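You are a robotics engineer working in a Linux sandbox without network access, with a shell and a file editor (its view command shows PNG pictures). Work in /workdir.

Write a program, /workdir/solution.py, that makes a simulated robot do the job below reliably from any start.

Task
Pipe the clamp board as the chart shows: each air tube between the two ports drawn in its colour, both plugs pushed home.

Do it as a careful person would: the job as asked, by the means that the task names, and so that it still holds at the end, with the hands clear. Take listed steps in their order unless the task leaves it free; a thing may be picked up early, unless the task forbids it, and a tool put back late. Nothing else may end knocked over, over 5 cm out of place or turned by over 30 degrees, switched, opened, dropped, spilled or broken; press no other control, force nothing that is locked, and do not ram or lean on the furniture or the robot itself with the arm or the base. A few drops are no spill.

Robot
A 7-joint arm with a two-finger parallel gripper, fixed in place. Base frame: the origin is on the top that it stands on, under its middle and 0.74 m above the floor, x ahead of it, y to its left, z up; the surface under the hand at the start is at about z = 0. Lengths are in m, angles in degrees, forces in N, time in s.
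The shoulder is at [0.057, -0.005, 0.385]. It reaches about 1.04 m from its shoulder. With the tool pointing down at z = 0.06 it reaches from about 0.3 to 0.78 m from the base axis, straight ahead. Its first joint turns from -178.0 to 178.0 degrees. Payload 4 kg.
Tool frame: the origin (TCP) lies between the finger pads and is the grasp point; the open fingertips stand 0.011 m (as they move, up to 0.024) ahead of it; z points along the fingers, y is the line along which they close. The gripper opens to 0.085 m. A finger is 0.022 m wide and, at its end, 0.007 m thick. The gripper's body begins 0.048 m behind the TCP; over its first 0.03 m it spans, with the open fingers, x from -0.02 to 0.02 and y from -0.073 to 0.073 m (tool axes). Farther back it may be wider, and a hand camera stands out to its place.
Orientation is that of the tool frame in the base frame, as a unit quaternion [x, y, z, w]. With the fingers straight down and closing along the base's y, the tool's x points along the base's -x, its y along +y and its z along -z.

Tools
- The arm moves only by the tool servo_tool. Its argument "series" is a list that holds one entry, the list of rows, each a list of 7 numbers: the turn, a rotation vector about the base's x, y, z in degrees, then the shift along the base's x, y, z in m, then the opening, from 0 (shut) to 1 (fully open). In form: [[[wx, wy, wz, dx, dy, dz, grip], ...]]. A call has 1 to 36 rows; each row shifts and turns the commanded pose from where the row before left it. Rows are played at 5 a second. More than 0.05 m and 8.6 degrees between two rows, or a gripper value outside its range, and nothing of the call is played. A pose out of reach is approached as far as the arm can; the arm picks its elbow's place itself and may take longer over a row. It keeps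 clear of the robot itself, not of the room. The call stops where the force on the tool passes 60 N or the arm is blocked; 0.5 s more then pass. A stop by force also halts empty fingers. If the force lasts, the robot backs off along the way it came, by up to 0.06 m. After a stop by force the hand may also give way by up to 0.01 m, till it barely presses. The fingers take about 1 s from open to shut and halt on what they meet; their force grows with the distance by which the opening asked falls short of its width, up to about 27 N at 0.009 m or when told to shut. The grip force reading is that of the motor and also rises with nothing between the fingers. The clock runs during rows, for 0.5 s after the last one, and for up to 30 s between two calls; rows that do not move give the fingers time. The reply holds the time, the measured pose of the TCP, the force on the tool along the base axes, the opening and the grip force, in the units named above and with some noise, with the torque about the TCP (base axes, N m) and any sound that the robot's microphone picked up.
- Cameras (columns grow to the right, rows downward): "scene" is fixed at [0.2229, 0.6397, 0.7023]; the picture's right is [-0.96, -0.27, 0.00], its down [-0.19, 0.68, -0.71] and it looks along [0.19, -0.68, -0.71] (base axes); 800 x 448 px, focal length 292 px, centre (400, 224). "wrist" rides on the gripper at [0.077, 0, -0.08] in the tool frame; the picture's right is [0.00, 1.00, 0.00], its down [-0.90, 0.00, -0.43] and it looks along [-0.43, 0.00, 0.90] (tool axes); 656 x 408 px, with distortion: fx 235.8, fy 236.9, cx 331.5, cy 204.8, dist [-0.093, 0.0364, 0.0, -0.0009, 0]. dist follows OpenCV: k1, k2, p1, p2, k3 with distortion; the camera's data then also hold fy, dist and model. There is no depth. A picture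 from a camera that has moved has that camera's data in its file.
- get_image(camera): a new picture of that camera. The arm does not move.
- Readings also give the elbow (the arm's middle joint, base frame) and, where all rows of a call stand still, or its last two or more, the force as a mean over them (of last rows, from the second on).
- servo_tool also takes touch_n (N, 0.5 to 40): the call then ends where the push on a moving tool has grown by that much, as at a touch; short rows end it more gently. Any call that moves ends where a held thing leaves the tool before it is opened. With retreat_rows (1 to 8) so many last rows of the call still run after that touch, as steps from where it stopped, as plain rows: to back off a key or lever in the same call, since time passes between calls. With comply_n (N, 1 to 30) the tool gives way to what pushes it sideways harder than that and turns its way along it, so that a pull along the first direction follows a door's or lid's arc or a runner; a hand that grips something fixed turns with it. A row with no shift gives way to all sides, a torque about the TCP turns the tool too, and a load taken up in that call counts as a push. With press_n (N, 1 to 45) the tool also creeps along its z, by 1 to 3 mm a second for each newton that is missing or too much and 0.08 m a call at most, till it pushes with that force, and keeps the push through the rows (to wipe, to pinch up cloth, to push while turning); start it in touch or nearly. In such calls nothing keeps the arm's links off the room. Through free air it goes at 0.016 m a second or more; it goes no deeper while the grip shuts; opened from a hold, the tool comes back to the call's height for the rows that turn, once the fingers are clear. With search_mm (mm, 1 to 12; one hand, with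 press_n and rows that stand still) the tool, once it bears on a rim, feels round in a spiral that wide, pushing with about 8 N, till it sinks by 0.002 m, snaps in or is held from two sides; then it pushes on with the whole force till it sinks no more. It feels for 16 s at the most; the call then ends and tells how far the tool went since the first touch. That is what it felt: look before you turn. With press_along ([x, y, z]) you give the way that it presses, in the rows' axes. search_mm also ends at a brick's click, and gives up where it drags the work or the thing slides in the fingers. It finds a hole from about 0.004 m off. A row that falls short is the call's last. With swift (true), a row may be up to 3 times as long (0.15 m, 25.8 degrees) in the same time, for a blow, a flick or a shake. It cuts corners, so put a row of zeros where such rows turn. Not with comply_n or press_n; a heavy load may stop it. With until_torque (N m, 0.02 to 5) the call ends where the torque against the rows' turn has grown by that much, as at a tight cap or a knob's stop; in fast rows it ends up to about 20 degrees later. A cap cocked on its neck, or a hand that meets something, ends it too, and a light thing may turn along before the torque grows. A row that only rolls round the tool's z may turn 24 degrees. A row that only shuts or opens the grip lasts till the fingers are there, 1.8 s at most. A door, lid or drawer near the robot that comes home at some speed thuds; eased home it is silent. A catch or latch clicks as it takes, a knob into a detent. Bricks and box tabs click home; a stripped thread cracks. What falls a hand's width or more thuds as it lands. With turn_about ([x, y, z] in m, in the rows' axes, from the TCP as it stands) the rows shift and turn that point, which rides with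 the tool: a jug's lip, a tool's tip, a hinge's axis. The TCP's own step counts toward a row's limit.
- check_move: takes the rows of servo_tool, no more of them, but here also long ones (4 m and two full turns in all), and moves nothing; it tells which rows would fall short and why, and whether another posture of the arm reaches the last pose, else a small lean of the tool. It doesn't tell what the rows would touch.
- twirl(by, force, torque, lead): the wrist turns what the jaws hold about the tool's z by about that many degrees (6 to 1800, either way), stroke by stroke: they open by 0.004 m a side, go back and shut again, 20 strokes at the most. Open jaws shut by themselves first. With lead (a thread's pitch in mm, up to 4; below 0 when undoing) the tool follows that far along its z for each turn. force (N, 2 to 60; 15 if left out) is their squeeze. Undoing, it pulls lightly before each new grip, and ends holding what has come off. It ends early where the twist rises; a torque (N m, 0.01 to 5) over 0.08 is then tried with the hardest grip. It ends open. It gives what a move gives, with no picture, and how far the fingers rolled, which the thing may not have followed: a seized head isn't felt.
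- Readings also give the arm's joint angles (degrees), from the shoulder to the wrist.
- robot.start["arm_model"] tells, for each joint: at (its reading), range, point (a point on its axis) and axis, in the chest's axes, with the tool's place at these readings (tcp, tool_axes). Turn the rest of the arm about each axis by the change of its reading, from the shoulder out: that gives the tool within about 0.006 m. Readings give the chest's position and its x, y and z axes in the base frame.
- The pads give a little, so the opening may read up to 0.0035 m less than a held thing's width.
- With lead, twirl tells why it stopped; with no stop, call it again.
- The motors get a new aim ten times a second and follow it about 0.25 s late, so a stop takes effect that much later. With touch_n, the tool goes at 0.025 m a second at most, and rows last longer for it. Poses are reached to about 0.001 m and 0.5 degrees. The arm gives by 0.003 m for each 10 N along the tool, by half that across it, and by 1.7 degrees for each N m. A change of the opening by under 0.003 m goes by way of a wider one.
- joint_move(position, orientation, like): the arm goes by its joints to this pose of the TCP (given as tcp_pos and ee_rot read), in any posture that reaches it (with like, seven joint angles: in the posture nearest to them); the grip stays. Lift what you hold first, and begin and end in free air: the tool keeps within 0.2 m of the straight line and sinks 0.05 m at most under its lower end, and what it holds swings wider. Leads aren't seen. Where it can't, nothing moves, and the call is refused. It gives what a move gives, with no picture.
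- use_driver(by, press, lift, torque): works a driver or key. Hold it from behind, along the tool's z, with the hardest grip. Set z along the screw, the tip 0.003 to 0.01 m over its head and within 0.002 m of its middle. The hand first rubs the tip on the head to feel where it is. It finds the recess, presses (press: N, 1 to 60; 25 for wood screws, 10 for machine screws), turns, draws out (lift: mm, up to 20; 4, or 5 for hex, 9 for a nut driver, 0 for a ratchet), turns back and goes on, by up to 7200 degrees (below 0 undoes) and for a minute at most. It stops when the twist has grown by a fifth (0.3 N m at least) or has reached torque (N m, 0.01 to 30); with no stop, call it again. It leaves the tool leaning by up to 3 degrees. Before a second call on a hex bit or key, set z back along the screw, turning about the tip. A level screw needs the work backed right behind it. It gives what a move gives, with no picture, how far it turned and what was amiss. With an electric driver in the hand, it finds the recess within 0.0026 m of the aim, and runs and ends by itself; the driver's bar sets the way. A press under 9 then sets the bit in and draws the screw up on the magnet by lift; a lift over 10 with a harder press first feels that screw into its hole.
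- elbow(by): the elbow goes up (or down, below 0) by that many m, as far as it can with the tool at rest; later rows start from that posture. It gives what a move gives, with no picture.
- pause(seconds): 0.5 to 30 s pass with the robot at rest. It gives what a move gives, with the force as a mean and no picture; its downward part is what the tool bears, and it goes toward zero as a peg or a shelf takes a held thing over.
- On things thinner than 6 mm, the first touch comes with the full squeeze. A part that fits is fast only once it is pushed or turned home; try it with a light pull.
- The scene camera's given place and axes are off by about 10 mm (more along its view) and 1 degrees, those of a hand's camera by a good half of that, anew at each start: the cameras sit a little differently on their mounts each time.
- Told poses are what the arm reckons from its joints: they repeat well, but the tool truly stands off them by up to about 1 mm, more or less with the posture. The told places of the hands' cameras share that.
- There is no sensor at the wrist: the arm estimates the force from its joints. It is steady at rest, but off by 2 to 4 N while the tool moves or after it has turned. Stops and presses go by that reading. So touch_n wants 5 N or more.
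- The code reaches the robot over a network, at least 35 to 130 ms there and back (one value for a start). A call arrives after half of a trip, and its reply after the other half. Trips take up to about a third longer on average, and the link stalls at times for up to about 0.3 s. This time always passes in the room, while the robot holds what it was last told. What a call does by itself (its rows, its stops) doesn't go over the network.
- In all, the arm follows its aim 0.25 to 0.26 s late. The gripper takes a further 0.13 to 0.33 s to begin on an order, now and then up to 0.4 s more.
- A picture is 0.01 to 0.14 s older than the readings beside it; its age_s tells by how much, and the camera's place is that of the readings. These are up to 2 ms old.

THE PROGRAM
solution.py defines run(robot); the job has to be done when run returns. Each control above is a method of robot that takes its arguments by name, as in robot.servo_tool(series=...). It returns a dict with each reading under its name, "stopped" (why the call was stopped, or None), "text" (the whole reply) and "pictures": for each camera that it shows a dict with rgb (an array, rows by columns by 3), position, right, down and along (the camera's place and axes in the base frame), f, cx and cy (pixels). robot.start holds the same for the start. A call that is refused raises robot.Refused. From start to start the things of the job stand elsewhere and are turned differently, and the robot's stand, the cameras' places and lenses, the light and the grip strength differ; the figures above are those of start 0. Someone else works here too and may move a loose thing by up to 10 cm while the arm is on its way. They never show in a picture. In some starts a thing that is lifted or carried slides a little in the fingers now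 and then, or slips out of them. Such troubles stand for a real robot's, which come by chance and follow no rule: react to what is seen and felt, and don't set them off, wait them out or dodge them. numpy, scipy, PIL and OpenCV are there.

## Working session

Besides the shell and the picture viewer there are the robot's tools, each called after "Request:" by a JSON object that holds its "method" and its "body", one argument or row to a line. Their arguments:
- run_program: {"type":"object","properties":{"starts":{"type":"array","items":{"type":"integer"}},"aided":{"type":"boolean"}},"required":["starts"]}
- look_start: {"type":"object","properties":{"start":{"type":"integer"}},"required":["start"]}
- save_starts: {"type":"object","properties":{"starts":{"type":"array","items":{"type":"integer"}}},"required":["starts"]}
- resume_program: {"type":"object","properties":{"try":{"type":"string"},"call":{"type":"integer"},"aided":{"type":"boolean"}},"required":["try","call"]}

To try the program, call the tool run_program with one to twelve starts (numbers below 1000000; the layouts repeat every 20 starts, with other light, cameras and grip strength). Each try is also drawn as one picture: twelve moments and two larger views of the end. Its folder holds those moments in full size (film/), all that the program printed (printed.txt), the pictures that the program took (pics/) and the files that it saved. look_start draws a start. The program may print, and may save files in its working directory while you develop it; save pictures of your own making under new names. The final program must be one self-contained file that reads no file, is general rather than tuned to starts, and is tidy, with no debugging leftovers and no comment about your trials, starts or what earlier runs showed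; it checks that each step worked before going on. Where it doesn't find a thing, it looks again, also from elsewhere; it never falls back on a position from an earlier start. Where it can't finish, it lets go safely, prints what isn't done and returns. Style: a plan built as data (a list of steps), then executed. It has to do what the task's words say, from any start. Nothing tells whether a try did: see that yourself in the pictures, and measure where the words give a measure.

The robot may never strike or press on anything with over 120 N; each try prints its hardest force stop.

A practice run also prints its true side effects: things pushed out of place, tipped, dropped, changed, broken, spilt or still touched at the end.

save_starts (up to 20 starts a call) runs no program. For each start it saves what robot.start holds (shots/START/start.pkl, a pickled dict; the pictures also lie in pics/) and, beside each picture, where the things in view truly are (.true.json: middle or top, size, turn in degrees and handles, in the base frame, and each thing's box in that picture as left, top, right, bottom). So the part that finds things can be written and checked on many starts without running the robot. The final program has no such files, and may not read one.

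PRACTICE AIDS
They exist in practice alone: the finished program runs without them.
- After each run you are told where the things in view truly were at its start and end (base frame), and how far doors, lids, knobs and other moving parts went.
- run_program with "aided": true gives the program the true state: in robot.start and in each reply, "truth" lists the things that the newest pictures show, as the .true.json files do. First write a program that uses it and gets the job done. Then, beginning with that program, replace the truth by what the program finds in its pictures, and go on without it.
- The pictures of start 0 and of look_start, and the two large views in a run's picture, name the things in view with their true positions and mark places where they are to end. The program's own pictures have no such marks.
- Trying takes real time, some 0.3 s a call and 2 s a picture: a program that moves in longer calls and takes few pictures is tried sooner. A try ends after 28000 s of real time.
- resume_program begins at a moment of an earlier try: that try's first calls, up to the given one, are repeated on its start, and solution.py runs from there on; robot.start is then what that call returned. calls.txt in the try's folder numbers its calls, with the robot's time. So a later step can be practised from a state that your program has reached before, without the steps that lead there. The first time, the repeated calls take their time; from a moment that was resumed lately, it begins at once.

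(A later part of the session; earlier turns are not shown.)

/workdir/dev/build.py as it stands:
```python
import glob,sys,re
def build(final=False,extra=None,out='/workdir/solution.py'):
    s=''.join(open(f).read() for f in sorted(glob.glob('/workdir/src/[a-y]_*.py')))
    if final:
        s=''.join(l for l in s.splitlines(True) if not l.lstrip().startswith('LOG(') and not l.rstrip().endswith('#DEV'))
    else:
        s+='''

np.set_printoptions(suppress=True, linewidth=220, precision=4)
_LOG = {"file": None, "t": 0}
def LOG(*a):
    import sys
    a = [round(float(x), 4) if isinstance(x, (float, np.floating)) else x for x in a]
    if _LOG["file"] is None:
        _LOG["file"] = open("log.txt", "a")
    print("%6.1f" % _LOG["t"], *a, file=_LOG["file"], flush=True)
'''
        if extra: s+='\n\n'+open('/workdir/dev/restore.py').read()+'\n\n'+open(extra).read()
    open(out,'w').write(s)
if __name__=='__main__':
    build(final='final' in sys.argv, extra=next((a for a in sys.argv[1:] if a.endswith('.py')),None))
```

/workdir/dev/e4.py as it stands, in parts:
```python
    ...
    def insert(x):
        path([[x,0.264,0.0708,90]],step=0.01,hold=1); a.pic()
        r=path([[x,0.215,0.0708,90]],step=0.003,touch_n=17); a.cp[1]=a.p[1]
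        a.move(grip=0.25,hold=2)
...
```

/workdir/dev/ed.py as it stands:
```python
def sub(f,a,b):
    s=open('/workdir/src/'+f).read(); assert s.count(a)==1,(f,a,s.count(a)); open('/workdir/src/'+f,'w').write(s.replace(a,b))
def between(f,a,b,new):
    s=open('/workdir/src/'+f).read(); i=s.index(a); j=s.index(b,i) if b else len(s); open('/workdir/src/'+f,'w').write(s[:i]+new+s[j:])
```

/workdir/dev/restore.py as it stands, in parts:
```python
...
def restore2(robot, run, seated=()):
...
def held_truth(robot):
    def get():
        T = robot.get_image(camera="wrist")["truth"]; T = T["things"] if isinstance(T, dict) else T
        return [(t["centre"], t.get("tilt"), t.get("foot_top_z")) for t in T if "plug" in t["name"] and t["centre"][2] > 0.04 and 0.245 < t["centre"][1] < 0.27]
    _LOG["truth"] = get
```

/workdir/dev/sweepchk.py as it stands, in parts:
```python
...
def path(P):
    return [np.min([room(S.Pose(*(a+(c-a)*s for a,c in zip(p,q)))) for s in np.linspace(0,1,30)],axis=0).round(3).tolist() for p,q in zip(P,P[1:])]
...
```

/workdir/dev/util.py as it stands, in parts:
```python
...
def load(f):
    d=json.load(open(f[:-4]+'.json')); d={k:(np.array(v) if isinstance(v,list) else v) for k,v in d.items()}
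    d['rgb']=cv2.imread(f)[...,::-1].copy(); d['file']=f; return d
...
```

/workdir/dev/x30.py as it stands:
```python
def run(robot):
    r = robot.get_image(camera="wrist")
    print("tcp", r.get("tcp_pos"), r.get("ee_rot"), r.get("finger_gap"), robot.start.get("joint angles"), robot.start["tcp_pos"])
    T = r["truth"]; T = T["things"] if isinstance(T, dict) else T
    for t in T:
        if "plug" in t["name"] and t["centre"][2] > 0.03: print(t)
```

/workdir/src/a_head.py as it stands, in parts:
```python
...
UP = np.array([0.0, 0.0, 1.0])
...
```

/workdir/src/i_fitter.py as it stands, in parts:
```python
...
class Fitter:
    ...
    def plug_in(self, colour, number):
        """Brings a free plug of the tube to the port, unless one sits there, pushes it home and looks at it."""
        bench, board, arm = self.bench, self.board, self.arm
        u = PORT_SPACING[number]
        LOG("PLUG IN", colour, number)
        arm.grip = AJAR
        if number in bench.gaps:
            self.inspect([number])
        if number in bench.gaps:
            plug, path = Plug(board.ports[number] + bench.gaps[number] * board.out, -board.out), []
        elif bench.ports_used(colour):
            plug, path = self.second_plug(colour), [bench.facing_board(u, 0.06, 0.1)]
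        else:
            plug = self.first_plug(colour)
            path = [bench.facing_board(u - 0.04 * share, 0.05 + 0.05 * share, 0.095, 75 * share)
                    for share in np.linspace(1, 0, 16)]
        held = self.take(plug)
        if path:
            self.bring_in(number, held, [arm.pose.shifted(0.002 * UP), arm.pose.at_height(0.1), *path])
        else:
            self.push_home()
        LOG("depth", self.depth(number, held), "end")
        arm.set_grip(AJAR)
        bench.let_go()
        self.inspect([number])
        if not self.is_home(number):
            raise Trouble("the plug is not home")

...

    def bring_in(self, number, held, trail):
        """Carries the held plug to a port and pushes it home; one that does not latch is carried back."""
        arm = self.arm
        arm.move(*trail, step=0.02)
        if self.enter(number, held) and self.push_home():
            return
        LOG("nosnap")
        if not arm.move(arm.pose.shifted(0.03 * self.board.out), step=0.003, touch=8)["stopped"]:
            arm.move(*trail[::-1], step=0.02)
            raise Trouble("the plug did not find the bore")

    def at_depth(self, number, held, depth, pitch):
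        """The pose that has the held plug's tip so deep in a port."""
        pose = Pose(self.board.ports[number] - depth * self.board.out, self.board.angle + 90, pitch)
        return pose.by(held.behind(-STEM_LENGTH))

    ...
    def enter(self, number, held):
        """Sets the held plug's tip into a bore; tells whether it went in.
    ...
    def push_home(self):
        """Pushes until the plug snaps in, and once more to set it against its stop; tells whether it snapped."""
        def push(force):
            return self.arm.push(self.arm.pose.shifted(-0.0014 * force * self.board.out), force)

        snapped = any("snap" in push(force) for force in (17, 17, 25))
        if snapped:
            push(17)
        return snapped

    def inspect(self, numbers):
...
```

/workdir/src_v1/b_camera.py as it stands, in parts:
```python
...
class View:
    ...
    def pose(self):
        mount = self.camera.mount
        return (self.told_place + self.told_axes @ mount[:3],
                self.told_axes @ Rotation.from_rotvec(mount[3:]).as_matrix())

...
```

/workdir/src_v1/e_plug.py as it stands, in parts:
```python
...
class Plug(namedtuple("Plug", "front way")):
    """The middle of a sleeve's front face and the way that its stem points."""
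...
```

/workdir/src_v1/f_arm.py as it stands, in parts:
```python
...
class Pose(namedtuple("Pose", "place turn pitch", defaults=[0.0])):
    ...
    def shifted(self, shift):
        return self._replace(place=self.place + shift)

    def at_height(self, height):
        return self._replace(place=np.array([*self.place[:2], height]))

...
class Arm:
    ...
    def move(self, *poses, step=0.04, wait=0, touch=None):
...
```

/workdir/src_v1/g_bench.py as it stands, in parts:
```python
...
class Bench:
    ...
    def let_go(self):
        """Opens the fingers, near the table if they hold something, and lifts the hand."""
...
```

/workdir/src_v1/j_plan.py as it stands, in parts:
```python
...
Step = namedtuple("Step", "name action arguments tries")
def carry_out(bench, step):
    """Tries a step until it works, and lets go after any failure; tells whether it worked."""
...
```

View /workdir/runs/052_start311/film.png

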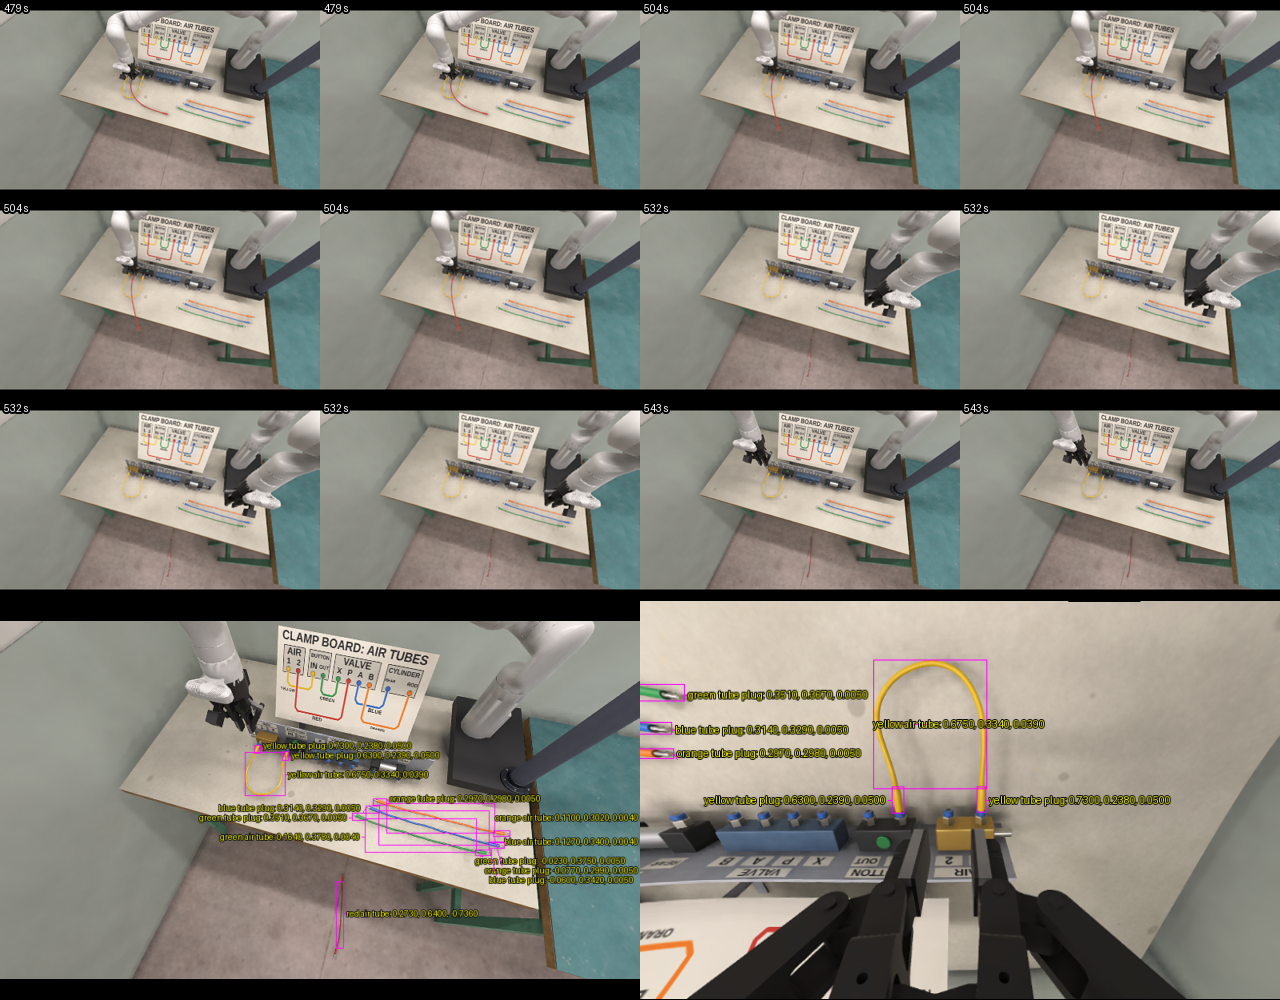

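```bash
cd /workdir; cp final_v1.py solution.py; sed 's/elbow.*//' runs/052_start311/log.txt | cut -c1-130 | sed -n 11,24p; ls runs/052_start311/film
```

```text
 499.8       at [0.6886 0.2425 0.0792] 90.1 0.1 F [-0.1, 3.1, -0.6] gap 0.0097    
 501.9       at [0.6876 0.2419 0.0805] 91.0 1.5 F [-0.5, 0.7, 0.0] gap 0.0097 stopped in row 7: the force on the tool changed by a
 504.4       at [0.6861 0.2414 0.0817] 92.2 3.5 F [1.0, 1.8, -1.0] gap 0.0097 stopped in row 10: the force on the tool changed by 
 504.4 nosnap
 507.1       at [0.6857 0.2711 0.0816] 92.2 3.5 F [1.1, -1.2, 0.0] gap 0.0097   {'touch_n': 8} 
 514.5       at [0.3896 0.4143 0.0279] 180.0 -0.2 F [-0.5, -1.8, 1.3] gap 0.0097    
 516.1       at [0.3895 0.4143 0.028 ] 180.0 -0.2 F [-0.3, -1.9, 1.8] gap 0.0223    
 517.7       at [0.3894 0.4142 0.1201] 180.0 0.0 F [-0.9, -1.9, 1.2] gap 0.0223    
 517.7 PLUG IN red 8
 521.1       at [0.3193 0.373  0.1814] 89.7 0.3 F [0.8, -0.6, -0.1] gap 0.0223  thud, thud  
 522.5       at [0.249  0.3293 0.2407] 90.0 -0.1 F [-0.1, -0.1, 1.3] gap 0.0223    
 525.3       at [0.434  0.3297 0.2421] 89.8 -0.1 F [-0.7, 0.0, -0.3] gap 0.0223    
 527.1       at [0.6202 0.3295 0.2403] 89.8 -0.1 F [-0.5, -0.9, 0.4] gap 0.0223    
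 530.1       at [0.3909 0.3543 0.24  ] 89.8 0.0 F [-0.5, -0.5, 1.2] gap 0.0223    
00_479s.png
01_479s.png
02_504s.png
03_504s.png
04_504s.png
05_504s.png
06_532s.png
07_532s.png
08_532s.png
09_532s.png
10_543s.png
11_543s.png
```

```bash
cd /workdir && python3 - <<'E'
import sys; sys.path.insert(0,'dev')
from ed import *
sub('i_fitter.py','''            self.bring_in(number, held, [arm.pose.shifted(0.002 * UP), arm.pose.at_height(0.1), *path])
        else:
            self.push_home()
''','''            arm.move(arm.pose.shifted(0.002 * UP), arm.pose.at_height(0.1), *path, step=0.02)
        if not path or self.enter(number, held):
            self.push_home()
''')
between('i_fitter.py','    def bring_in','    def at_depth','')
sub('i_fitter.py','''against its stop; tells whether it snapped."""''','''against its stop."""''')
sub('i_fitter.py','''        snapped = any("snap" in push(force) for force in (17, 17, 25))
        if snapped:
            push(17)
        return snapped
''','''        if any("snap" in push(force) for force in (17, 17, 25)):
            push(17)
''')
E
cat > dev/x32.py <<'E'
def run(robot):
    held_truth(robot)
    p = robot.start["tcp_pos"]
    name = "039_start315" if p[0] > .6 else "039_start311"
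    bench, sorter, fitter = restore2(robot, name, [9]); board, arm = bench.board, bench.arm
    if name == "039_start315":
        bench.gaps[7] = 0.005
        fitter.plug_in("yellow", 7); print(bench.gaps); return
    bench.gaps[7] = 0.0
    take, offs = fitter.take, [0.008, -0.0045]
    def wrong(plug):
        held = take(plug)
        return Plug(held.front + [0, 0, offs.pop(0) if offs else 0], held.way)
    fitter.take = wrong
    bench.let_go()
    carry_out(bench, Step("red", fitter.plug_in, ("red", 8), 5)); print(bench.gaps)
E
python3 dev/build.py dev/x32.py
```

```text
(no output)
```

Request:
{"method": "resume_program", "body": {
  "try": "047_start315",
  "call": 349,
  "aided": true
}}

```text
start 315: the program ran to its end; ended at 585 s after 13 calls; force stops 0; side effects: none; picture: runs/053_start315/film.png
truly, at the start (base frame, m): green air tube middle [0.787, 0.335, 0.004]; green tube plug middle [0.968, 0.29, 0.005], turned 43.0 degrees; green tube plug middle [0.611, 0.397, 0.005], turned -80.0 degrees; red air tube middle [0.166, 0.385, 0.004]; red tube plug middle [0.348, 0.428, 0.005], turned -66.0 degrees; red tube plug middle [-0.018, 0.352, 0.005], turned 95.0 degrees; orange air tube middle [0.619, 0.328, 0.006]; orange tube plug middle [0.794, 0.39, 0.006], turned 132.0 degrees; orange tube plug middle [0.436, 0.298, 0.005], turned -84.0 degrees; yellow air tube middle [0.253, 0.376, 0.004]; yellow tube plug middle [0.437, 0.409, 0.005], turned -64.0 degrees; yellow tube plug middle [0.069, 0.34, 0.005], turned 101.0 degrees; blue air tube middle [0.719, 0.204, 0.004]; blue tube plug middle [0.866, 0.09, 0.005], turned -134.0 degrees; blue tube plug middle [0.553, 0.286, 0.005], turned 72.0 degrees
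truly, at the end (base frame, m): green air tube middle [0.165, 0.382, 0.004]; green tube plug middle [0.352, 0.386, 0.005], turned 172.0 degrees; green tube plug middle [-0.023, 0.385, 0.006], turned -145.0 degrees; red air tube middle [0.199, 0.415, 0.004]; red tube plug middle [0.386, 0.408, 0.005], turned -96.0 degrees; red tube plug middle [0.012, 0.412, 0.005], turned 95.0 degrees; orange air tube middle [0.098, 0.303, 0.004]; orange tube plug middle [0.285, 0.31, 0.006], turned -89.0 degrees; orange tube plug middle [-0.089, 0.293, 0.006], turned 94.0 degrees; yellow air tube middle [0.68, 0.336, 0.042]; yellow tube plug middle [0.73, 0.238, 0.05], turned 2.0 degrees; yellow tube plug middle [0.63, 0.238, 0.05], turned 0.0 degrees; blue air tube middle [0.132, 0.345, 0.005]; blue tube plug middle [0.318, 0.341, 0.005], turned -94.0 degrees; blue tube plug middle [-0.055, 0.337, 0.005], turned 90.0 degrees
{9: 0.0, 7: np.float64(-0.0014415200746274392)}
```

Request:
{"method": "resume_program", "body": {
  "try": "039_start311",
  "call": 277,
  "aided": true
}}

```text
start 311: the program ran to its end; ended at 697 s after 156 calls; force stops 0; side effects: none; picture: runs/054_start311/film.png
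truly, at the start (base frame, m): green air tube middle [0.645, 0.426, 0.004]; green tube plug middle [0.832, 0.429, 0.005], turned -85.0 degrees; green tube plug middle [0.458, 0.431, 0.005], turned 85.0 degrees; red air tube middle [0.184, 0.312, 0.004]; red tube plug middle [0.361, 0.252, 0.005], turned -105.0 degrees; red tube plug middle [0.009, 0.379, 0.005], turned 63.0 degrees; orange air tube middle [0.698, 0.299, 0.004]; orange tube plug middle [0.882, 0.264, 0.005], turned -96.0 degrees; orange tube plug middle [0.516, 0.343, 0.005], turned 73.0 degrees; yellow air tube middle [0.298, 0.245, 0.004]; yellow tube plug middle [0.483, 0.218, 0.005], turned -94.0 degrees; yellow tube plug middle [0.114, 0.281, 0.005], turned 75.0 degrees; blue air tube middle [0.695, 0.256, 0.004]; blue tube plug middle [0.879, 0.223, 0.005], turned -97.0 degrees; blue tube plug middle [0.513, 0.298, 0.005], turned 75.0 degrees
truly, at the end (base frame, m): green air tube middle [0.164, 0.378, 0.004]; green tube plug middle [0.351, 0.367, 0.005], turned -98.0 degrees; green tube plug middle [-0.023, 0.375, 0.005], turned 95.0 degrees; red air tube middle [0.595, 0.375, 0.027]; red tube plug middle [0.69, 0.238, 0.05], turned -180.0 degrees; red tube plug middle [0.43, 0.44, 0.005], turned 80.0 degrees; orange air tube middle [0.11, 0.302, 0.004]; orange tube plug middle [0.297, 0.298, 0.005], turned -95.0 degrees; orange tube plug middle [-0.077, 0.299, 0.005], turned 94.0 degrees; yellow air tube middle [0.68, 0.335, 0.038]; yellow tube plug middle [0.73, 0.238, 0.05], turned 1.0 degrees; yellow tube plug middle [0.63, 0.238, 0.05], turned 0.0 degrees; blue air tube middle [0.127, 0.34, 0.004]; blue tube plug middle [0.314, 0.329, 0.005], turned -97.0 degrees; blue tube plug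 middle [-0.06, 0.342, 0.005], turned 93.0 degrees
red: the plug is not home.
red: the plug is not home.
{9: 0.0, 7: 0.0, 8: np.float64(-0.0013888288588222056)}
```

```bash
cd /workdir; cp final_v1.py solution.py; for d in runs/05[34]_*; do echo == $d; sed 's/stopped in row \([0-9]*\): the force on the tool changed by as much as was asked; the commanded pos*/STOP\1/; s/elbow.*//' $d/log.txt | grep "TRUE\|depth\|snap\|search\|inspect\|TROUBLE\| move " | cut -c1-130 ; done
```

```text
== runs/053_start315
 572.0 inspect yellow 7 [-0.0004  0.0051 -0.    ] 0.0
 578.9       at [0.63   0.2469 0.0696] 90.2 1.1 F [1.7, 0.9, 0.6] gap 0.01 STOP8 snap {'touch_n': 17} 
 580.8 depth 0.0131 end
 585.4 inspect yellow 7 [-0.0001 -0.0014 -0.    ] 0.0007
== runs/054_start311
 501.2 TRUE 0.0004 [([0.69, 0.257, 0.059], 97, [0.052, 0.067])]
 504.2 depth 0.0078 drop 0.0004
 511.6 depth 0.018 end
 516.5 inspect red 8 [ 0.      0.0007 -0.    ] 0.3718
 516.5 TROUBLE red the plug is not home
 539.1 move red held 0.152 from 0.3015 0.1708 to 0.008 0.25 0.1877
 585.9 TRUE 0.0004 [([0.689, 0.258, 0.046], 91, [0.039, 0.052])]
 588.9 depth -0.0008 drop 0.0004
 590.9 TRUE 0.0028 [([0.69, 0.257, 0.043], 91, [0.037, 0.05])]
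 593.8 depth -0.0008 drop 0.0028
 598.1 TRUE 0.0048 [([0.689, 0.258, 0.044], 85, [0.036, 0.052])]
 601.0 depth 0.0079 drop 0.0048
 608.1 depth 0.016 end
 613.3 inspect red 8 [ 0.      0.0001 -0.    ] 0.3734
 613.3 TROUBLE red the plug is not home
 637.7 move red held 0.152 from 0.3002 0.1746 to 0.008 0.25 0.1877
 683.8 TRUE 0.0004 [([0.69, 0.257, 0.05], 90, [0.043, 0.057])]
 686.8 depth 0.006 drop 0.0004
 689.2       at [0.6898 0.2462 0.0696] 90.5 0.6 F [1.2, 1.7, -0.1] gap 0.0097 STOP8 snap {'touch_n': 17} 
 691.1 depth 0.0129 end
 697.1 inspect red 8 [-0.0001 -0.0014 -0.    ] 0.0014
```

```bash
cd /workdir && python3 dev/build.py final && cp solution.py final_v2.py && python3 -m py_compile solution.py && grep -c "LOG\|DEV" solution.py; awk 'length>120' solution.py; diff final_v1.py solution.py
```

```text
0
36a37
> HOLD = 0.0175  # from a sleeve's front to where it is gripped
997c998
<     HOME = 0.001  # a plug that stands out by less than this is home
---
>     HOME = 0.0002  # a plug is home if its sleeve is nearer than this to the port's face
1026d1026
<         trail = [arm.pose.shifted(0.002 * UP), arm.pose.at_height(0.1), *path]
1028,1032c1028,1030
<             arm.move(*trail, step=0.02)
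<             if not self.enter(number, held):
<                 arm.move(*trail[::-1], step=0.02)
<                 raise Trouble("the plug did not find the bore")
<         self.push_home()
---
>             arm.move(arm.pose.shifted(0.002 * UP), arm.pose.at_height(0.1), *path, step=0.02)
>         if not path or self.enter(number, held):
>             self.push_home()
1040c1038
<         pose = Pose(plug.behind(0.0175), wrap(heading(-plug.way), self.board.angle + 80),
---
>         pose = Pose(plug.behind(HOLD), wrap(heading(-plug.way), self.board.angle + 80),
1107c1105
<         height = board.local(plug.behind(0.0175))[2]
---
>         height = board.local(plug.behind(HOLD))[2]
1118c1116
<     def at_depth(self, number, held, depth):
---
>     def at_depth(self, number, held, depth, pitch):
1120c1118
<         pose = Pose(self.board.ports[number] - depth * self.board.out, self.board.angle + 90)
---
>         pose = Pose(self.board.ports[number] - depth * self.board.out, self.board.angle + 90, pitch)
1124c1122,1123
<         return (self.at_depth(number, held, 0).place - self.arm.pose.place) @ self.board.out
---
>         tip = self.arm.pose.place + self.arm.axes @ held.behind(-STEM_LENGTH)
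>         return (self.board.ports[number] - tip) @ self.board.out
1127,1137c1126,1139
<         """Sets the held plug's tip into a bore, feeling round for it if need be; tells whether it went in."""
<         arm, before = self.arm, self.at_depth(number, held, -0.006)
<         arm.move(before, step=0.015, wait=1)
<         arm.settle(before)
<         arm.push(self.at_depth(number, held, 0.008), 15)
<         if self.depth(number, held) < 0.002:
<             arm.play([[0] * 6] * 3, press_n=10, press_along=(-self.board.out).tolist(), search_mm=5)
<         if self.depth(number, held) < 0.002:
<             arm.move(self.at_depth(number, held, -0.02), step=0.005)
<             return False
<         return True
---
>         """Sets the held plug's tip into a bore; tells whether it went in.
> 
>         A plug can tip up in the fingers, so the hand tries lower down before it feels round.
>         """
>         arm = self.arm
>         for drop, pitch in ((0.0004, 0), (0.0028, 0), (0.0048, 6), (0.001, 0)):
>             before = self.at_depth(number, held, -0.006, pitch).shifted(-drop * UP)
>             arm.move(before, step=0.015, wait=1)
>             arm.settle(before)
>             arm.push(before.shifted(-0.014 * self.board.out), 15)
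>             if self.depth(number, held) > 0.002:
>                 return True
>         arm.play([[0] * 6] * 3, press_n=10, press_along=(-self.board.out).tolist(), search_mm=5)
>         return self.depth(number, held) > 0.002
1140c1142
<         """Pushes twice, to snap the plug in and to set it against its stop; harder if no snap was heard."""
---
>         """Pushes until the plug snaps in, and once more to set it against its stop."""
1144,1145c1146,1147
<         if "snap" not in push(17) + push(17):
<             push(25)
---
>         if any("snap" in push(force) for force in (17, 17, 25)):
>             push(17)
1150c1152
<         view = bench.look_from(bench.facing_board(PORT_SPACING[numbers].mean(), 0.0175, 0.125))
---
>         view = bench.look_from(bench.facing_board(PORT_SPACING[numbers].mean(), HOLD, 0.125))
```

Request:
{"method": "run_program", "body": {
  "starts": [400,401,402,403,404,405,406,407,408,409]
}}

```text
start 400: the program ran to its end; ended at 882 s after 586 calls; force stops 0; side effects: none; picture: runs/055_start400/film.png
truly, at the start (base frame, m): green air tube middle [0.719, 0.417, 0.004]; green tube plug middle [0.906, 0.407, 0.005], turned -38.0 degrees; green tube plug middle [0.533, 0.434, 0.005], turned 62.0 degrees; red air tube middle [0.178, 0.395, 0.004]; red tube plug middle [0.358, 0.442, 0.005], turned -72.0 degrees; red tube plug middle [-0.005, 0.355, 0.005], turned 97.0 degrees; orange air tube middle [0.777, 0.334, 0.006]; orange tube plug middle [0.628, 0.442, 0.006], turned 166.0 degrees; yellow air tube middle [0.306, 0.275, 0.004]; yellow tube plug middle [0.492, 0.253, 0.005], turned -92.0 degrees; yellow tube plug middle [0.122, 0.306, 0.005], turned 77.0 degrees; blue air tube middle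 [0.636, 0.347, 0.004]; blue tube plug middle [0.819, 0.385, 0.005], turned -66.0 degrees; blue tube plug middle [0.451, 0.318, 0.005], turned 87.0 degrees
truly, at the end (base frame, m): green air tube middle [0.559, 0.338, 0.046]; green tube plug middle [0.59, 0.238, 0.05], turned 180.0 degrees; green tube plug middle [0.53, 0.238, 0.05], turned -180.0 degrees; red air tube middle [0.59, 0.326, 0.043]; red tube plug middle [0.69, 0.238, 0.05], turned 14.0 degrees; red tube plug middle [0.49, 0.238, 0.05], turned 177.0 degrees; orange air tube middle [0.335, 0.333, 0.042]; orange tube plug middle [0.41, 0.238, 0.05], turned 1.0 degrees; orange tube plug middle [0.26, 0.238, 0.05], turned -2.0 degrees; yellow air tube middle [0.68, 0.335, 0.039]; yellow tube plug middle [0.73, 0.238, 0.05], turned 0.0 degrees; yellow tube plug middle [0.63, 0.238, 0.05], turned -1.0 degrees; blue air tube middle [0.395, 0.335, 0.039]; blue tube plug middle [0.45, 0.238, 0.05], turned -176.0 degrees; blue tube plug middle [0.34, 0.238, 0.05], turned 180.0 degrees
All tubes are plugged in as the chart shows.

start 401: the program ran to its end; ended at 904 s after 599 calls; force stops 0; side effects: none; picture: runs/055_start401/film.png
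truly, at the start (base frame, m): green air tube middle [0.75, 0.393, 0.004]; green tube plug middle [0.937, 0.403, 0.005], turned -83.0 degrees; green tube plug middle [0.563, 0.392, 0.005], turned 87.0 degrees; red air tube middle [0.179, 0.367, 0.004]; red tube plug middle [0.358, 0.423, 0.005], turned -69.0 degrees; red tube plug middle [-0.002, 0.319, 0.005], turned 99.0 degrees; orange air tube middle [0.648, 0.367, 0.004]; orange tube plug middle [0.834, 0.346, 0.005], turned -92.0 degrees; orange tube plug middle [0.463, 0.396, 0.005], turned 77.0 degrees; yellow air tube middle [0.266, 0.283, 0.004]; yellow tube plug middle [0.452, 0.308, 0.005], turned -78.0 degrees; yellow tube plug middle [0.08, 0.267, 0.005], turned 91.0 degrees; blue air tube middle [0.67, 0.277, 0.004]; blue tube plug middle [0.857, 0.289, 0.005], turned -83.0 degrees; blue tube plug middle [0.483, 0.274, 0.005], turned 89.0 degrees
truly, at the end (base frame, m): green air tube middle [0.559, 0.338, 0.046]; green tube plug middle [0.59, 0.238, 0.05], turned 180.0 degrees; green tube plug middle [0.53, 0.238, 0.05], turned 180.0 degrees; red air tube middle [0.59, 0.327, 0.044]; red tube plug middle [0.69, 0.238, 0.05], turned -180.0 degrees; red tube plug middle [0.49, 0.238, 0.05], turned 180.0 degrees; orange air tube middle [0.335, 0.333, 0.044]; orange tube plug middle [0.41, 0.238, 0.05], turned -179.0 degrees; orange tube plug middle [0.26, 0.238, 0.05], turned 179.0 degrees; yellow air tube middle [0.68, 0.336, 0.04]; yellow tube plug middle [0.73, 0.238, 0.05], turned 1.0 degrees; yellow tube plug middle [0.63, 0.238, 0.05], turned -1.0 degrees; blue air tube middle [0.395, 0.336, 0.042]; blue tube plug middle [0.45, 0.238, 0.05], turned -180.0 degrees; blue tube plug middle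 [0.34, 0.238, 0.05], turned -179.0 degrees
All tubes are plugged in as the chart shows.

start 402: the program ran to its end; ended at 1014 s after 676 calls; force stops 0; side effects: none; picture: runs/055_start402/film.png
truly, at the start (base frame, m): green air tube middle [0.603, 0.409, 0.004]; green tube plug middle [0.789, 0.389, 0.005], turned -92.0 degrees; green tube plug middle [0.418, 0.437, 0.005], turned 78.0 degrees; red air tube middle [0.302, 0.347, 0.004]; red tube plug middle [0.481, 0.4, 0.005], turned -71.0 degrees; red tube plug middle [0.12, 0.302, 0.005], turned 98.0 degrees; orange air tube middle [0.625, 0.265, 0.004]; orange tube plug middle [0.812, 0.256, 0.005], turned -75.0 degrees; orange tube plug middle [0.439, 0.283, 0.005], turned 61.0 degrees; yellow air tube middle [0.18, 0.25, 0.004]; yellow tube plug middle [0.367, 0.257, 0.005], turned -83.0 degrees; yellow tube plug middle [-0.007, 0.252, 0.005], turned 86.0 degrees; blue air tube middle [0.735, 0.219, 0.006]; blue tube plug middle [0.906, 0.146, 0.005], turned 59.0 degrees; blue tube plug middle [0.58, 0.321, 0.005], turned 141.0 degrees
truly, at the end (base frame, m): green air tube middle [0.558, 0.338, 0.047]; green tube plug middle [0.59, 0.238, 0.05], turned 180.0 degrees; green tube plug middle [0.53, 0.238, 0.05], turned -179.0 degrees; red air tube middle [0.59, 0.327, 0.045]; red tube plug middle [0.69, 0.238, 0.05], turned -180.0 degrees; red tube plug middle [0.49, 0.238, 0.05], turned 179.0 degrees; orange air tube middle [0.335, 0.333, 0.046]; orange tube plug middle [0.41, 0.238, 0.05], turned -180.0 degrees; orange tube plug middle [0.26, 0.238, 0.05], turned -179.0 degrees; yellow air tube middle [0.68, 0.336, 0.041]; yellow tube plug middle [0.73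, 0.238, 0.05], turned 1.0 degrees; yellow tube plug middle [0.63, 0.238, 0.05], turned 1.0 degrees; blue air tube middle [0.395, 0.336, 0.045]; blue tube plug middle [0.45, 0.238, 0.05], turned 180.0 degrees; blue tube plug middle [0.34, 0.238, 0.05], turned -180.0 degrees
All tubes are plugged in as the chart shows.

start 403: the program ran to its end; ended at 1148 s after 741 calls; force stops 0; side effects: none; picture: runs/055_start403/film.png
truly, at the start (base frame, m): green air tube middle [0.629, 0.316, 0.004]; green tube plug middle [0.815, 0.335, 0.005], turned -81.0 degrees; green tube plug middle [0.442, 0.306, 0.005], turned 89.0 degrees; red air tube middle [0.166, 0.344, 0.004]; red tube plug middle [0.352, 0.365, 0.005], turned -80.0 degrees; red tube plug middle [-0.02, 0.33, 0.005], turned 88.0 degrees; orange air tube middle [0.648, 0.364, 0.004]; orange tube plug middle [0.835, 0.374, 0.005], turned -82.0 degrees; orange tube plug middle [0.461, 0.362, 0.005], turned 87.0 degrees; yellow air tube middle [0.352, 0.389, 0.004]; yellow tube plug middle [0.538, 0.406, 0.005], turned -80.0 degrees; yellow tube plug middle [0.165, 0.38, 0.005], turned 89.0 degrees; blue air tube middle [0.74, 0.209, 0.004]; blue tube plug middle [0.924, 0.176, 0.005], turned -97.0 degrees; blue tube plug middle [0.557, 0.25, 0.005], turned 75.0 degrees
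truly, at the end (base frame, m): green air tube middle [0.559, 0.338, 0.046]; green tube plug middle [0.59, 0.238, 0.05], turned -180.0 degrees; green tube plug middle [0.53, 0.238, 0.05], turned 180.0 degrees; red air tube middle [0.59, 0.326, 0.044]; red tube plug middle [0.69, 0.238, 0.05], turned -180.0 degrees; red tube plug middle [0.49, 0.238, 0.05], turned 179.0 degrees; orange air tube middle [0.335, 0.332, 0.043]; orange tube plug middle [0.41, 0.238, 0.05], turned 2.0 degrees; orange tube plug middle [0.26, 0.238, 0.05], turned 0.0 degrees; yellow air tube middle [0.68, 0.336, 0.041]; yellow tube plug middle [0.73, 0.238, 0.05], turned 38.0 degrees; yellow tube plug middle [0.63, 0.238, 0.05], turned 1.0 degrees; blue air tube middle [0.395, 0.335, 0.039]; blue tube plug middle [0.45, 0.238, 0.05], turned -175.0 degrees; blue tube plug middle [0.34, 0.238, 0.05], turned 179.0 degrees
Plugging the red tube into port 9: a move stopped: stopped in row 15: the held thing left the tool; the commanded pose is now the measured one.
Plugging the orange tube into port 3: a move stopped: stopped in row 16: the held thing left the tool; the commanded pose is now the measured one.
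All tubes are plugged in as the chart shows.

start 404: the program ran to its end; ended at 1048 s after 684 calls; force stops 0; side effects: none; picture: runs/055_start404/film.png
truly, at the start (base frame, m): green air tube middle [0.723, 0.426, 0.004]; green tube plug middle [0.91, 0.426, 0.005], turned -86.0 degrees; green tube plug middle [0.536, 0.434, 0.005], turned 84.0 degrees; red air tube middle [0.217, 0.437, 0.004]; red tube plug middle [0.404, 0.449, 0.005], turned -83.0 degrees; red tube plug middle [0.03, 0.434, 0.005], turned 85.0 degrees; orange air tube middle [0.73, 0.281, 0.004]; orange tube plug middle [0.906, 0.346, 0.005], turned -59.0 degrees; orange tube plug middle [0.552, 0.222, 0.005], turned 104.0 degrees; yellow air tube middle [0.266, 0.256, 0.004]; yellow tube plug middle [0.453, 0.241, 0.005], turned -90.0 degrees; yellow tube plug middle [0.081, 0.28, 0.005], turned 79.0 degrees; blue air tube middle [0.735, 0.233, 0.006]; blue tube plug middle [0.911, 0.179, 0.005], turned -99.0 degrees; blue tube plug middle [0.585, 0.337, 0.005], turned 49.0 degrees
truly, at the end (base frame, m): green air tube middle [0.56, 0.337, 0.044]; green tube plug middle [0.59, 0.238, 0.05], turned 160.0 degrees; green tube plug middle [0.53, 0.238, 0.05], turned -5.0 degrees; red air tube middle [0.59, 0.326, 0.042]; red tube plug middle [0.69, 0.238, 0.05], turned -104.0 degrees; red tube plug middle [0.49, 0.238, 0.05], turned 177.0 degrees; orange air tube middle [0.335, 0.333, 0.047]; orange tube plug middle [0.41, 0.238, 0.05], turned -180.0 degrees; orange tube plug middle [0.26, 0.238, 0.05], turned 180.0 degrees; yellow air tube middle [0.68, 0.335, 0.039]; yellow tube plug middle [0.73, 0.238, 0.05], turned 0.0 degrees; yellow tube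 plug middle [0.63, 0.238, 0.05], turned -1.0 degrees; blue air tube middle [0.395, 0.336, 0.044]; blue tube plug middle [0.45, 0.238, 0.05], turned 179.0 degrees; blue tube plug middle [0.34, 0.238, 0.05], turned 179.0 degrees
Plugging the green tube into port 7: a move stopped: stopped in row 9: the held thing left the tool; the commanded pose is now the measured one.
All tubes are plugged in as the chart shows.

start 405: the program ran to its end; ended at 896 s after 626 calls; force stops 0; side effects: none; picture: runs/055_start405/film.png
truly, at the start (base frame, m): green air tube middle [0.743, 0.415, 0.004]; green tube plug middle [0.929, 0.394, 0.005], turned -93.0 degrees; green tube plug middle [0.558, 0.445, 0.005], turned 77.0 degrees; red air tube middle [0.141, 0.328, 0.004]; red tube plug middle [0.325, 0.295, 0.005], turned -97.0 degrees; red tube plug middle [-0.041, 0.369, 0.005], turned 72.0 degrees; orange air tube middle [0.627, 0.256, 0.004]; orange tube plug middle [0.814, 0.264, 0.005], turned -83.0 degrees; orange tube plug middle [0.44, 0.256, 0.005], turned 86.0 degrees; yellow air tube middle [0.296, 0.366, 0.004]; yellow tube plug middle [0.482, 0.388, 0.005], turned -79.0 degrees; yellow tube plug middle [0.11, 0.351, 0.005], turned 91.0 degrees; blue air tube middle [0.626, 0.299, 0.004]; blue tube plug middle [0.812, 0.291, 0.005], turned -90.0 degrees; blue tube plug middle [0.439, 0.316, 0.005], turned 83.0 degrees
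truly, at the end (base frame, m): green air tube middle [0.56, 0.337, 0.046]; green tube plug middle [0.59, 0.238, 0.05], turned 180.0 degrees; green tube plug middle [0.53, 0.238, 0.05], turned -179.0 degrees; red air tube middle [0.59, 0.326, 0.043]; red tube plug middle [0.69, 0.238, 0.05], turned -176.0 degrees; red tube plug middle [0.49, 0.238, 0.05], turned -179.0 degrees; orange air tube middle [0.336, 0.333, 0.043]; orange tube plug middle [0.41, 0.238, 0.05], turned -132.0 degrees; orange tube plug middle [0.26, 0.238, 0.05], turned 175.0 degrees; yellow air tube middle [0.68, 0.335, 0.039]; yellow tube plug middle [0.73, 0.238, 0.05], turned 0.0 degrees; yellow tube plug middle [0.63, 0.238, 0.05], turned 0.0 degrees; blue air tube middle [0.394, 0.336, 0.042]; blue tube plug middle [0.45, 0.238, 0.05], turned 180.0 degrees; blue tube plug middle [0.34, 0.238, 0.05], turned -180.0 degrees
Plugging the orange tube into port 3: a move stopped: stopped in row 9: the held thing left the tool; the commanded pose is now the measured one.
All tubes are plugged in as the chart shows.

start 406: the program ran to its end; ended at 883 s after 599 calls; force stops 0; side effects: none; picture: runs/055_start406/film.png
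truly, at the start (base frame, m): green air tube middle [0.696, 0.445, 0.004]; green tube plug middle [0.509, 0.436, 0.005], turned 89.0 degrees; red air tube middle [0.26, 0.435, 0.004]; red tube plug middle [0.447, 0.434, 0.005], turned -87.0 degrees; red tube plug middle [0.073, 0.444, 0.005], turned 82.0 degrees; orange air tube middle [0.778, 0.328, 0.004]; orange tube plug middle [0.962, 0.297, 0.005], turned -95.0 degrees; orange tube plug middle [0.595, 0.367, 0.005], turned 74.0 degrees; yellow air tube middle [0.296, 0.307, 0.004]; yellow tube plug middle [0.47, 0.376, 0.005], turned -64.0 degrees; yellow tube plug middle [0.119, 0.245, 0.005], turned 105.0 degrees; blue air tube middle [0.637, 0.248, 0.004]; blue tube plug middle [0.823, 0.225, 0.005], turned -94.0 degrees; blue tube plug middle [0.453, 0.28, 0.005], turned 79.0 degrees
truly, at the end (base frame, m): green air tube middle [0.558, 0.338, 0.046]; green tube plug middle [0.59, 0.238, 0.05], turned 180.0 degrees; green tube plug middle [0.53, 0.238, 0.05], turned -180.0 degrees; red air tube middle [0.59, 0.326, 0.043]; red tube plug middle [0.69, 0.238, 0.05], turned -179.0 degrees; red tube plug middle [0.49, 0.238, 0.05], turned 179.0 degrees; orange air tube middle [0.335, 0.333, 0.044]; orange tube plug middle [0.41, 0.238, 0.05], turned 102.0 degrees; orange tube plug middle [0.26, 0.238, 0.05], turned 3.0 degrees; yellow air tube middle [0.68, 0.336, 0.039]; yellow tube plug middle [0.73, 0.238, 0.05], turned 1.0 degrees; yellow tube plug middle [0.63, 0.238, 0.05], turned -1.0 degrees; blue air tube middle [0.395, 0.335, 0.04]; blue tube plug middle [0.45, 0.238, 0.05], turned 1.0 degrees; blue tube plug middle [0.34, 0.238, 0.05], turned -1.0 degrees
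All tubes are plugged in as the chart shows.

start 407: the program ran to its end; ended at 871 s after 594 calls; force stops 0; side effects: none; picture: runs/055_start407/film.png
truly, at the start (base frame, m): green air tube middle [0.747, 0.422, 0.004]; green tube plug middle [0.932, 0.396, 0.005], turned -94.0 degrees; green tube plug middle [0.563, 0.456, 0.005], turned 76.0 degrees; red air tube middle [0.157, 0.372, 0.004]; red tube plug middle [0.344, 0.357, 0.005], turned -91.0 degrees; red tube plug middle [-0.028, 0.395, 0.005], turned 77.0 degrees; orange air tube middle [0.703, 0.277, 0.004]; orange tube plug middle [0.89, 0.281, 0.005], turned -84.0 degrees; orange tube plug middle [0.516, 0.28, 0.005], turned 85.0 degrees; yellow air tube middle [0.248, 0.316, 0.004]; yellow tube plug middle [0.43, 0.36, 0.005], turned -72.0 degrees; yellow tube plug middle [0.064, 0.281, 0.005], turned 97.0 degrees; blue air tube middle [0.626, 0.351, 0.004]; blue tube plug middle [0.808, 0.395, 0.005], turned -73.0 degrees; blue tube plug middle [0.442, 0.316, 0.005], turned 99.0 degrees
truly, at the end (base frame, m): green air tube middle [0.558, 0.338, 0.045]; green tube plug middle [0.59, 0.238, 0.05], turned -180.0 degrees; green tube plug middle [0.53, 0.238, 0.05], turned -179.0 degrees; red air tube middle [0.59, 0.326, 0.044]; red tube plug middle [0.69, 0.238, 0.05], turned 4.0 degrees; red tube plug middle [0.49, 0.238, 0.05], turned -179.0 degrees; orange air tube middle [0.335, 0.333, 0.044]; orange tube plug middle [0.41, 0.238, 0.05], turned -179.0 degrees; orange tube plug middle [0.26, 0.238, 0.05], turned 180.0 degrees; yellow air tube middle [0.68, 0.336, 0.04]; yellow tube plug middle [0.73, 0.238, 0.05], turned 1.0 degrees; yellow tube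 plug middle [0.63, 0.238, 0.05], turned 0.0 degrees; blue air tube middle [0.395, 0.336, 0.041]; blue tube plug middle [0.45, 0.238, 0.05], turned -179.0 degrees; blue tube plug middle [0.34, 0.238, 0.05], turned 180.0 degrees
All tubes are plugged in as the chart shows.

start 408: the program ran to its end; ended at 2396 s after 1379 calls; force stops 0; side effects: none; picture: runs/055_start408/film.png
truly, at the start (base frame, m): green air tube middle [0.721, 0.443, 0.004]; green tube plug middle [0.534, 0.441, 0.005], turned 87.0 degrees; red air tube middle [0.215, 0.428, 0.004]; red tube plug middle [0.401, 0.417, 0.005], turned -90.0 degrees; red tube plug middle [0.028, 0.446, 0.005], turned 79.0 degrees; orange air tube middle [0.766, 0.367, 0.004]; orange tube plug middle [0.58, 0.393, 0.005], turned 78.0 degrees; yellow air tube middle [0.347, 0.297, 0.004]; yellow tube plug middle [0.529, 0.34, 0.005], turned -72.0 degrees; yellow tube plug middle [0.163, 0.263, 0.005], turned 97.0 degrees; blue air tube middle [0.779, 0.264, 0.004]; blue tube plug middle [0.965, 0.241, 0.005], turned -94.0 degrees; blue tube plug middle [0.595, 0.294, 0.005], turned 79.0 degrees
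truly, at the end (base frame, m): green air tube middle [0.545, 0.337, 0.052]; green tube plug middle [0.59, 0.238, 0.05], turned 179.0 degrees; green tube plug middle [0.499, 0.24, 0.034], turned 170.0 degrees; red air tube middle [0.589, 0.326, 0.042]; red tube plug middle [0.69, 0.238, 0.05], turned -126.0 degrees; red tube plug middle [0.49, 0.238, 0.05], turned 178.0 degrees; orange air tube middle [0.335, 0.333, 0.046]; orange tube plug middle [0.41, 0.238, 0.05], turned 180.0 degrees; orange tube plug middle [0.26, 0.238, 0.05], turned -179.0 degrees; yellow air tube middle [0.68, 0.335, 0.039]; yellow tube plug middle [0.73, 0.238, 0.05], turned 1.0 degrees; yellow tube plug middle [0.63, 0.238, 0.05], turned 0.0 degrees; blue air tube middle [0.389, 0.334, 0.041]; blue tube plug middle [0.45, 0.238, 0.05], turned 178.0 degrees; blue tube plug middle [0.34, 0.238, 0.05], turned -180.0 degrees
Plugging the green tube into port 7: a move stopped: stopped in row 14: the held thing left the tool; the commanded pose is now the measured one.
Plugging the green tube into port 6: the plug is not home.
Plugging the green tube into port 6: there is no room to take the plug.
Plugging the green tube into port 6: there is no room to take the plug.
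Plugging the green tube into port 6: there is no room to take the plug.
Plugging the green tube into port 6: there is no room to take the plug.
Plugging the green tube into port 6: there is no room to take the plug.
Plugging the green tube into port 6: there is no room to take the plug.
Plugging the green tube into port 6: there is no room to take the plug.
Plugging the green tube into port 6: there is no room to take the plug.
Plugging the green tube into port 6: there is no room to take the plug.
Plugging the green tube into port 6: there is no room to take the plug.
Plugging the green tube into port 6: there is no room to take the plug.
Not done: green tube at port 6.

start 409: the program ran to its end; ended at 850 s after 578 calls; force stops 0; side effects: none; picture: runs/055_start409/film.png
truly, at the start (base frame, m): green air tube middle [0.61, 0.326, 0.006]; green tube plug middle [0.776, 0.407, 0.005], turned -59.0 degrees; green tube plug middle [0.43, 0.282, 0.005], turned 100.0 degrees; red air tube middle [0.325, 0.413, 0.004]; red tube plug middle [0.511, 0.427, 0.005], turned -82.0 degrees; red tube plug middle [0.138, 0.406, 0.005], turned 86.0 degrees; orange air tube middle [0.634, 0.437, 0.004]; orange tube plug middle [0.821, 0.443, 0.005], turned -83.0 degrees; orange tube plug middle [0.447, 0.439, 0.005], turned 86.0 degrees; yellow air tube middle [0.22, 0.339, 0.004]; yellow tube plug middle [0.407, 0.344, 0.005], turned -84.0 degrees; yellow tube plug middle [0.033, 0.342, 0.005], turned 85.0 degrees; blue air tube middle [0.678, 0.33, 0.004]; blue tube plug middle [0.862, 0.297, 0.005], turned -105.0 degrees; blue tube plug middle [0.492, 0.353, 0.005], turned 82.0 degrees
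truly, at the end (base frame, m): green air tube middle [0.559, 0.338, 0.047]; green tube plug middle [0.59, 0.238, 0.05], turned 180.0 degrees; green tube plug middle [0.53, 0.238, 0.05], turned -179.0 degrees; red air tube middle [0.59, 0.326, 0.044]; red tube plug middle [0.69, 0.238, 0.05], turned 180.0 degrees; red tube plug middle [0.49, 0.238, 0.05], turned -170.0 degrees; orange air tube middle [0.335, 0.333, 0.047]; orange tube plug middle [0.41, 0.238, 0.05], turned -180.0 degrees; orange tube plug middle [0.26, 0.238, 0.05], turned 180.0 degrees; yellow air tube middle [0.68, 0.336, 0.038]; yellow tube plug middle [0.73, 0.238, 0.05], turned 1.0 degrees; yellow tube plug middle [0.63, 0.238, 0.05], turned -1.0 degrees; blue air tube middle [0.395, 0.336, 0.041]; blue tube plug middle [0.45, 0.238, 0.05], turned -174.0 degrees; blue tube plug middle [0.34, 0.238, 0.05], turned -179.0 degrees
All tubes are plugged in as the chart shows.
```

```bash
cd /workdir; python3 - <<'E'
import glob,json,cv2,numpy as np
run,x='055_start408',.53
F=sorted(glob.glob(f'runs/{run}/pics/*_wrist.json'),key=lambda f:int(f.split('/')[-1].split('_')[0]))[1:]
L=open(f'runs/{run}/calls.txt').read().splitlines()
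G=[i for i,l in enumerate(L) if 'get_image' in l]
print(len(F),len(G))
for n,f in enumerate(F):
    p=json.load(open(f))['position']
    if abs(p[0]-x)<0.008 and abs(p[2]-0.205)<0.012 and abs(p[1]-0.325)<0.02:
        print(f,' | '.join(L[G[n-1]:G[n]+1]).replace(' s servo_tool',''))
        I=[cv2.imread(F[k][:-4]+'png') for k in (n-2,n-1,n,n+1)]
        cv2.imwrite('v/h.png',np.vstack([np.hstack(I[:2]),np.hstack(I[2:])]))
E
```

```text
211 211
runs/055_start408/pics/527_wrist.json 453 713.2 s get_image | 454 714.7 | 455 715.8 | 456 716.8 | 457 717.8 | 458 719.2 | 459 721.0 | 460 725.6 | 461 727.1 | 462 728.1 | 463 729.1 | 464 730.7 | 465 732.0 | 466 734.2 | 467 736.2 | 468 738.5 | 469 740.2 | 470 741.4 | 471 742.4 | 472 743.7 s elbow | 473 744.6 s elbow | 474 745.6 | 475 745.7 s get_image
```

View /workdir/v/h.png

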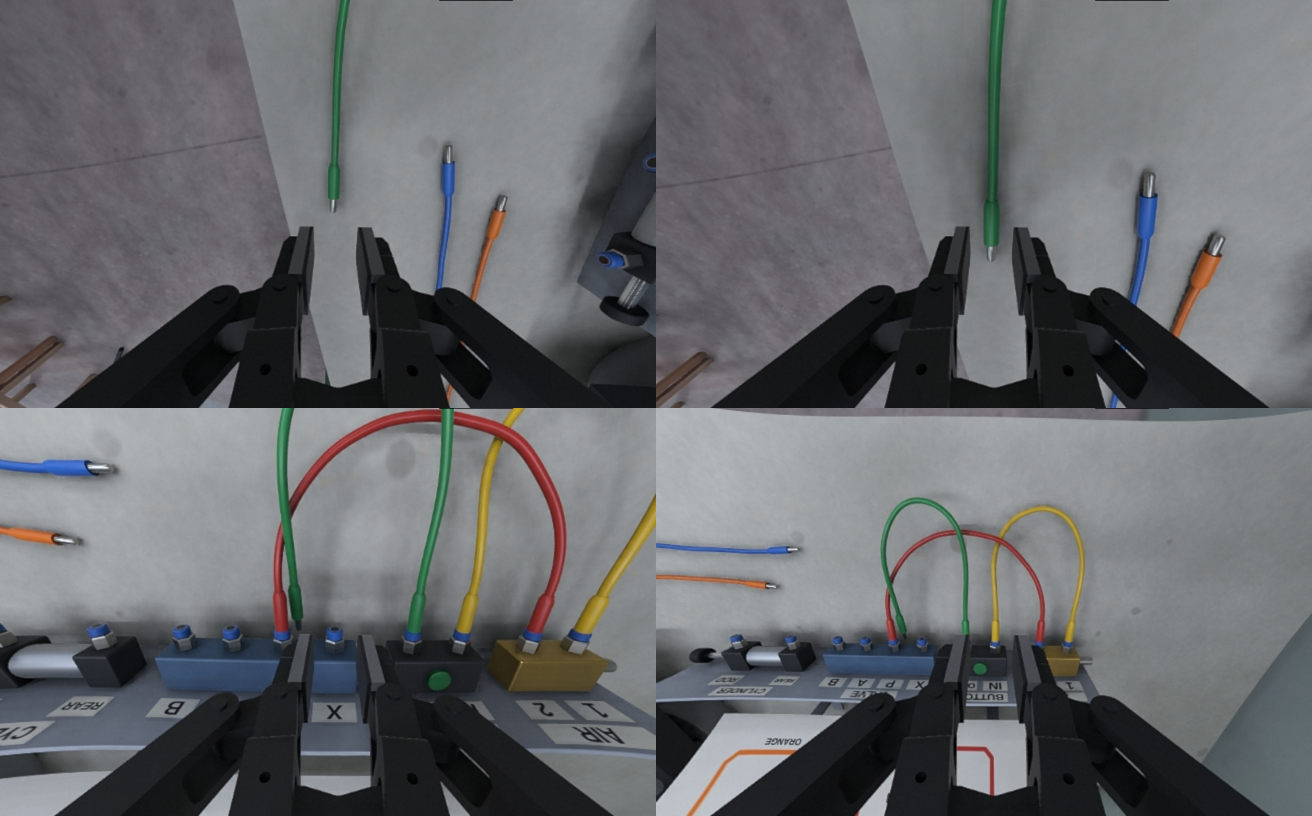

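```bash
cd /workdir && python3 dev/build.py dev/x30.py
```

```text
(no output)
```

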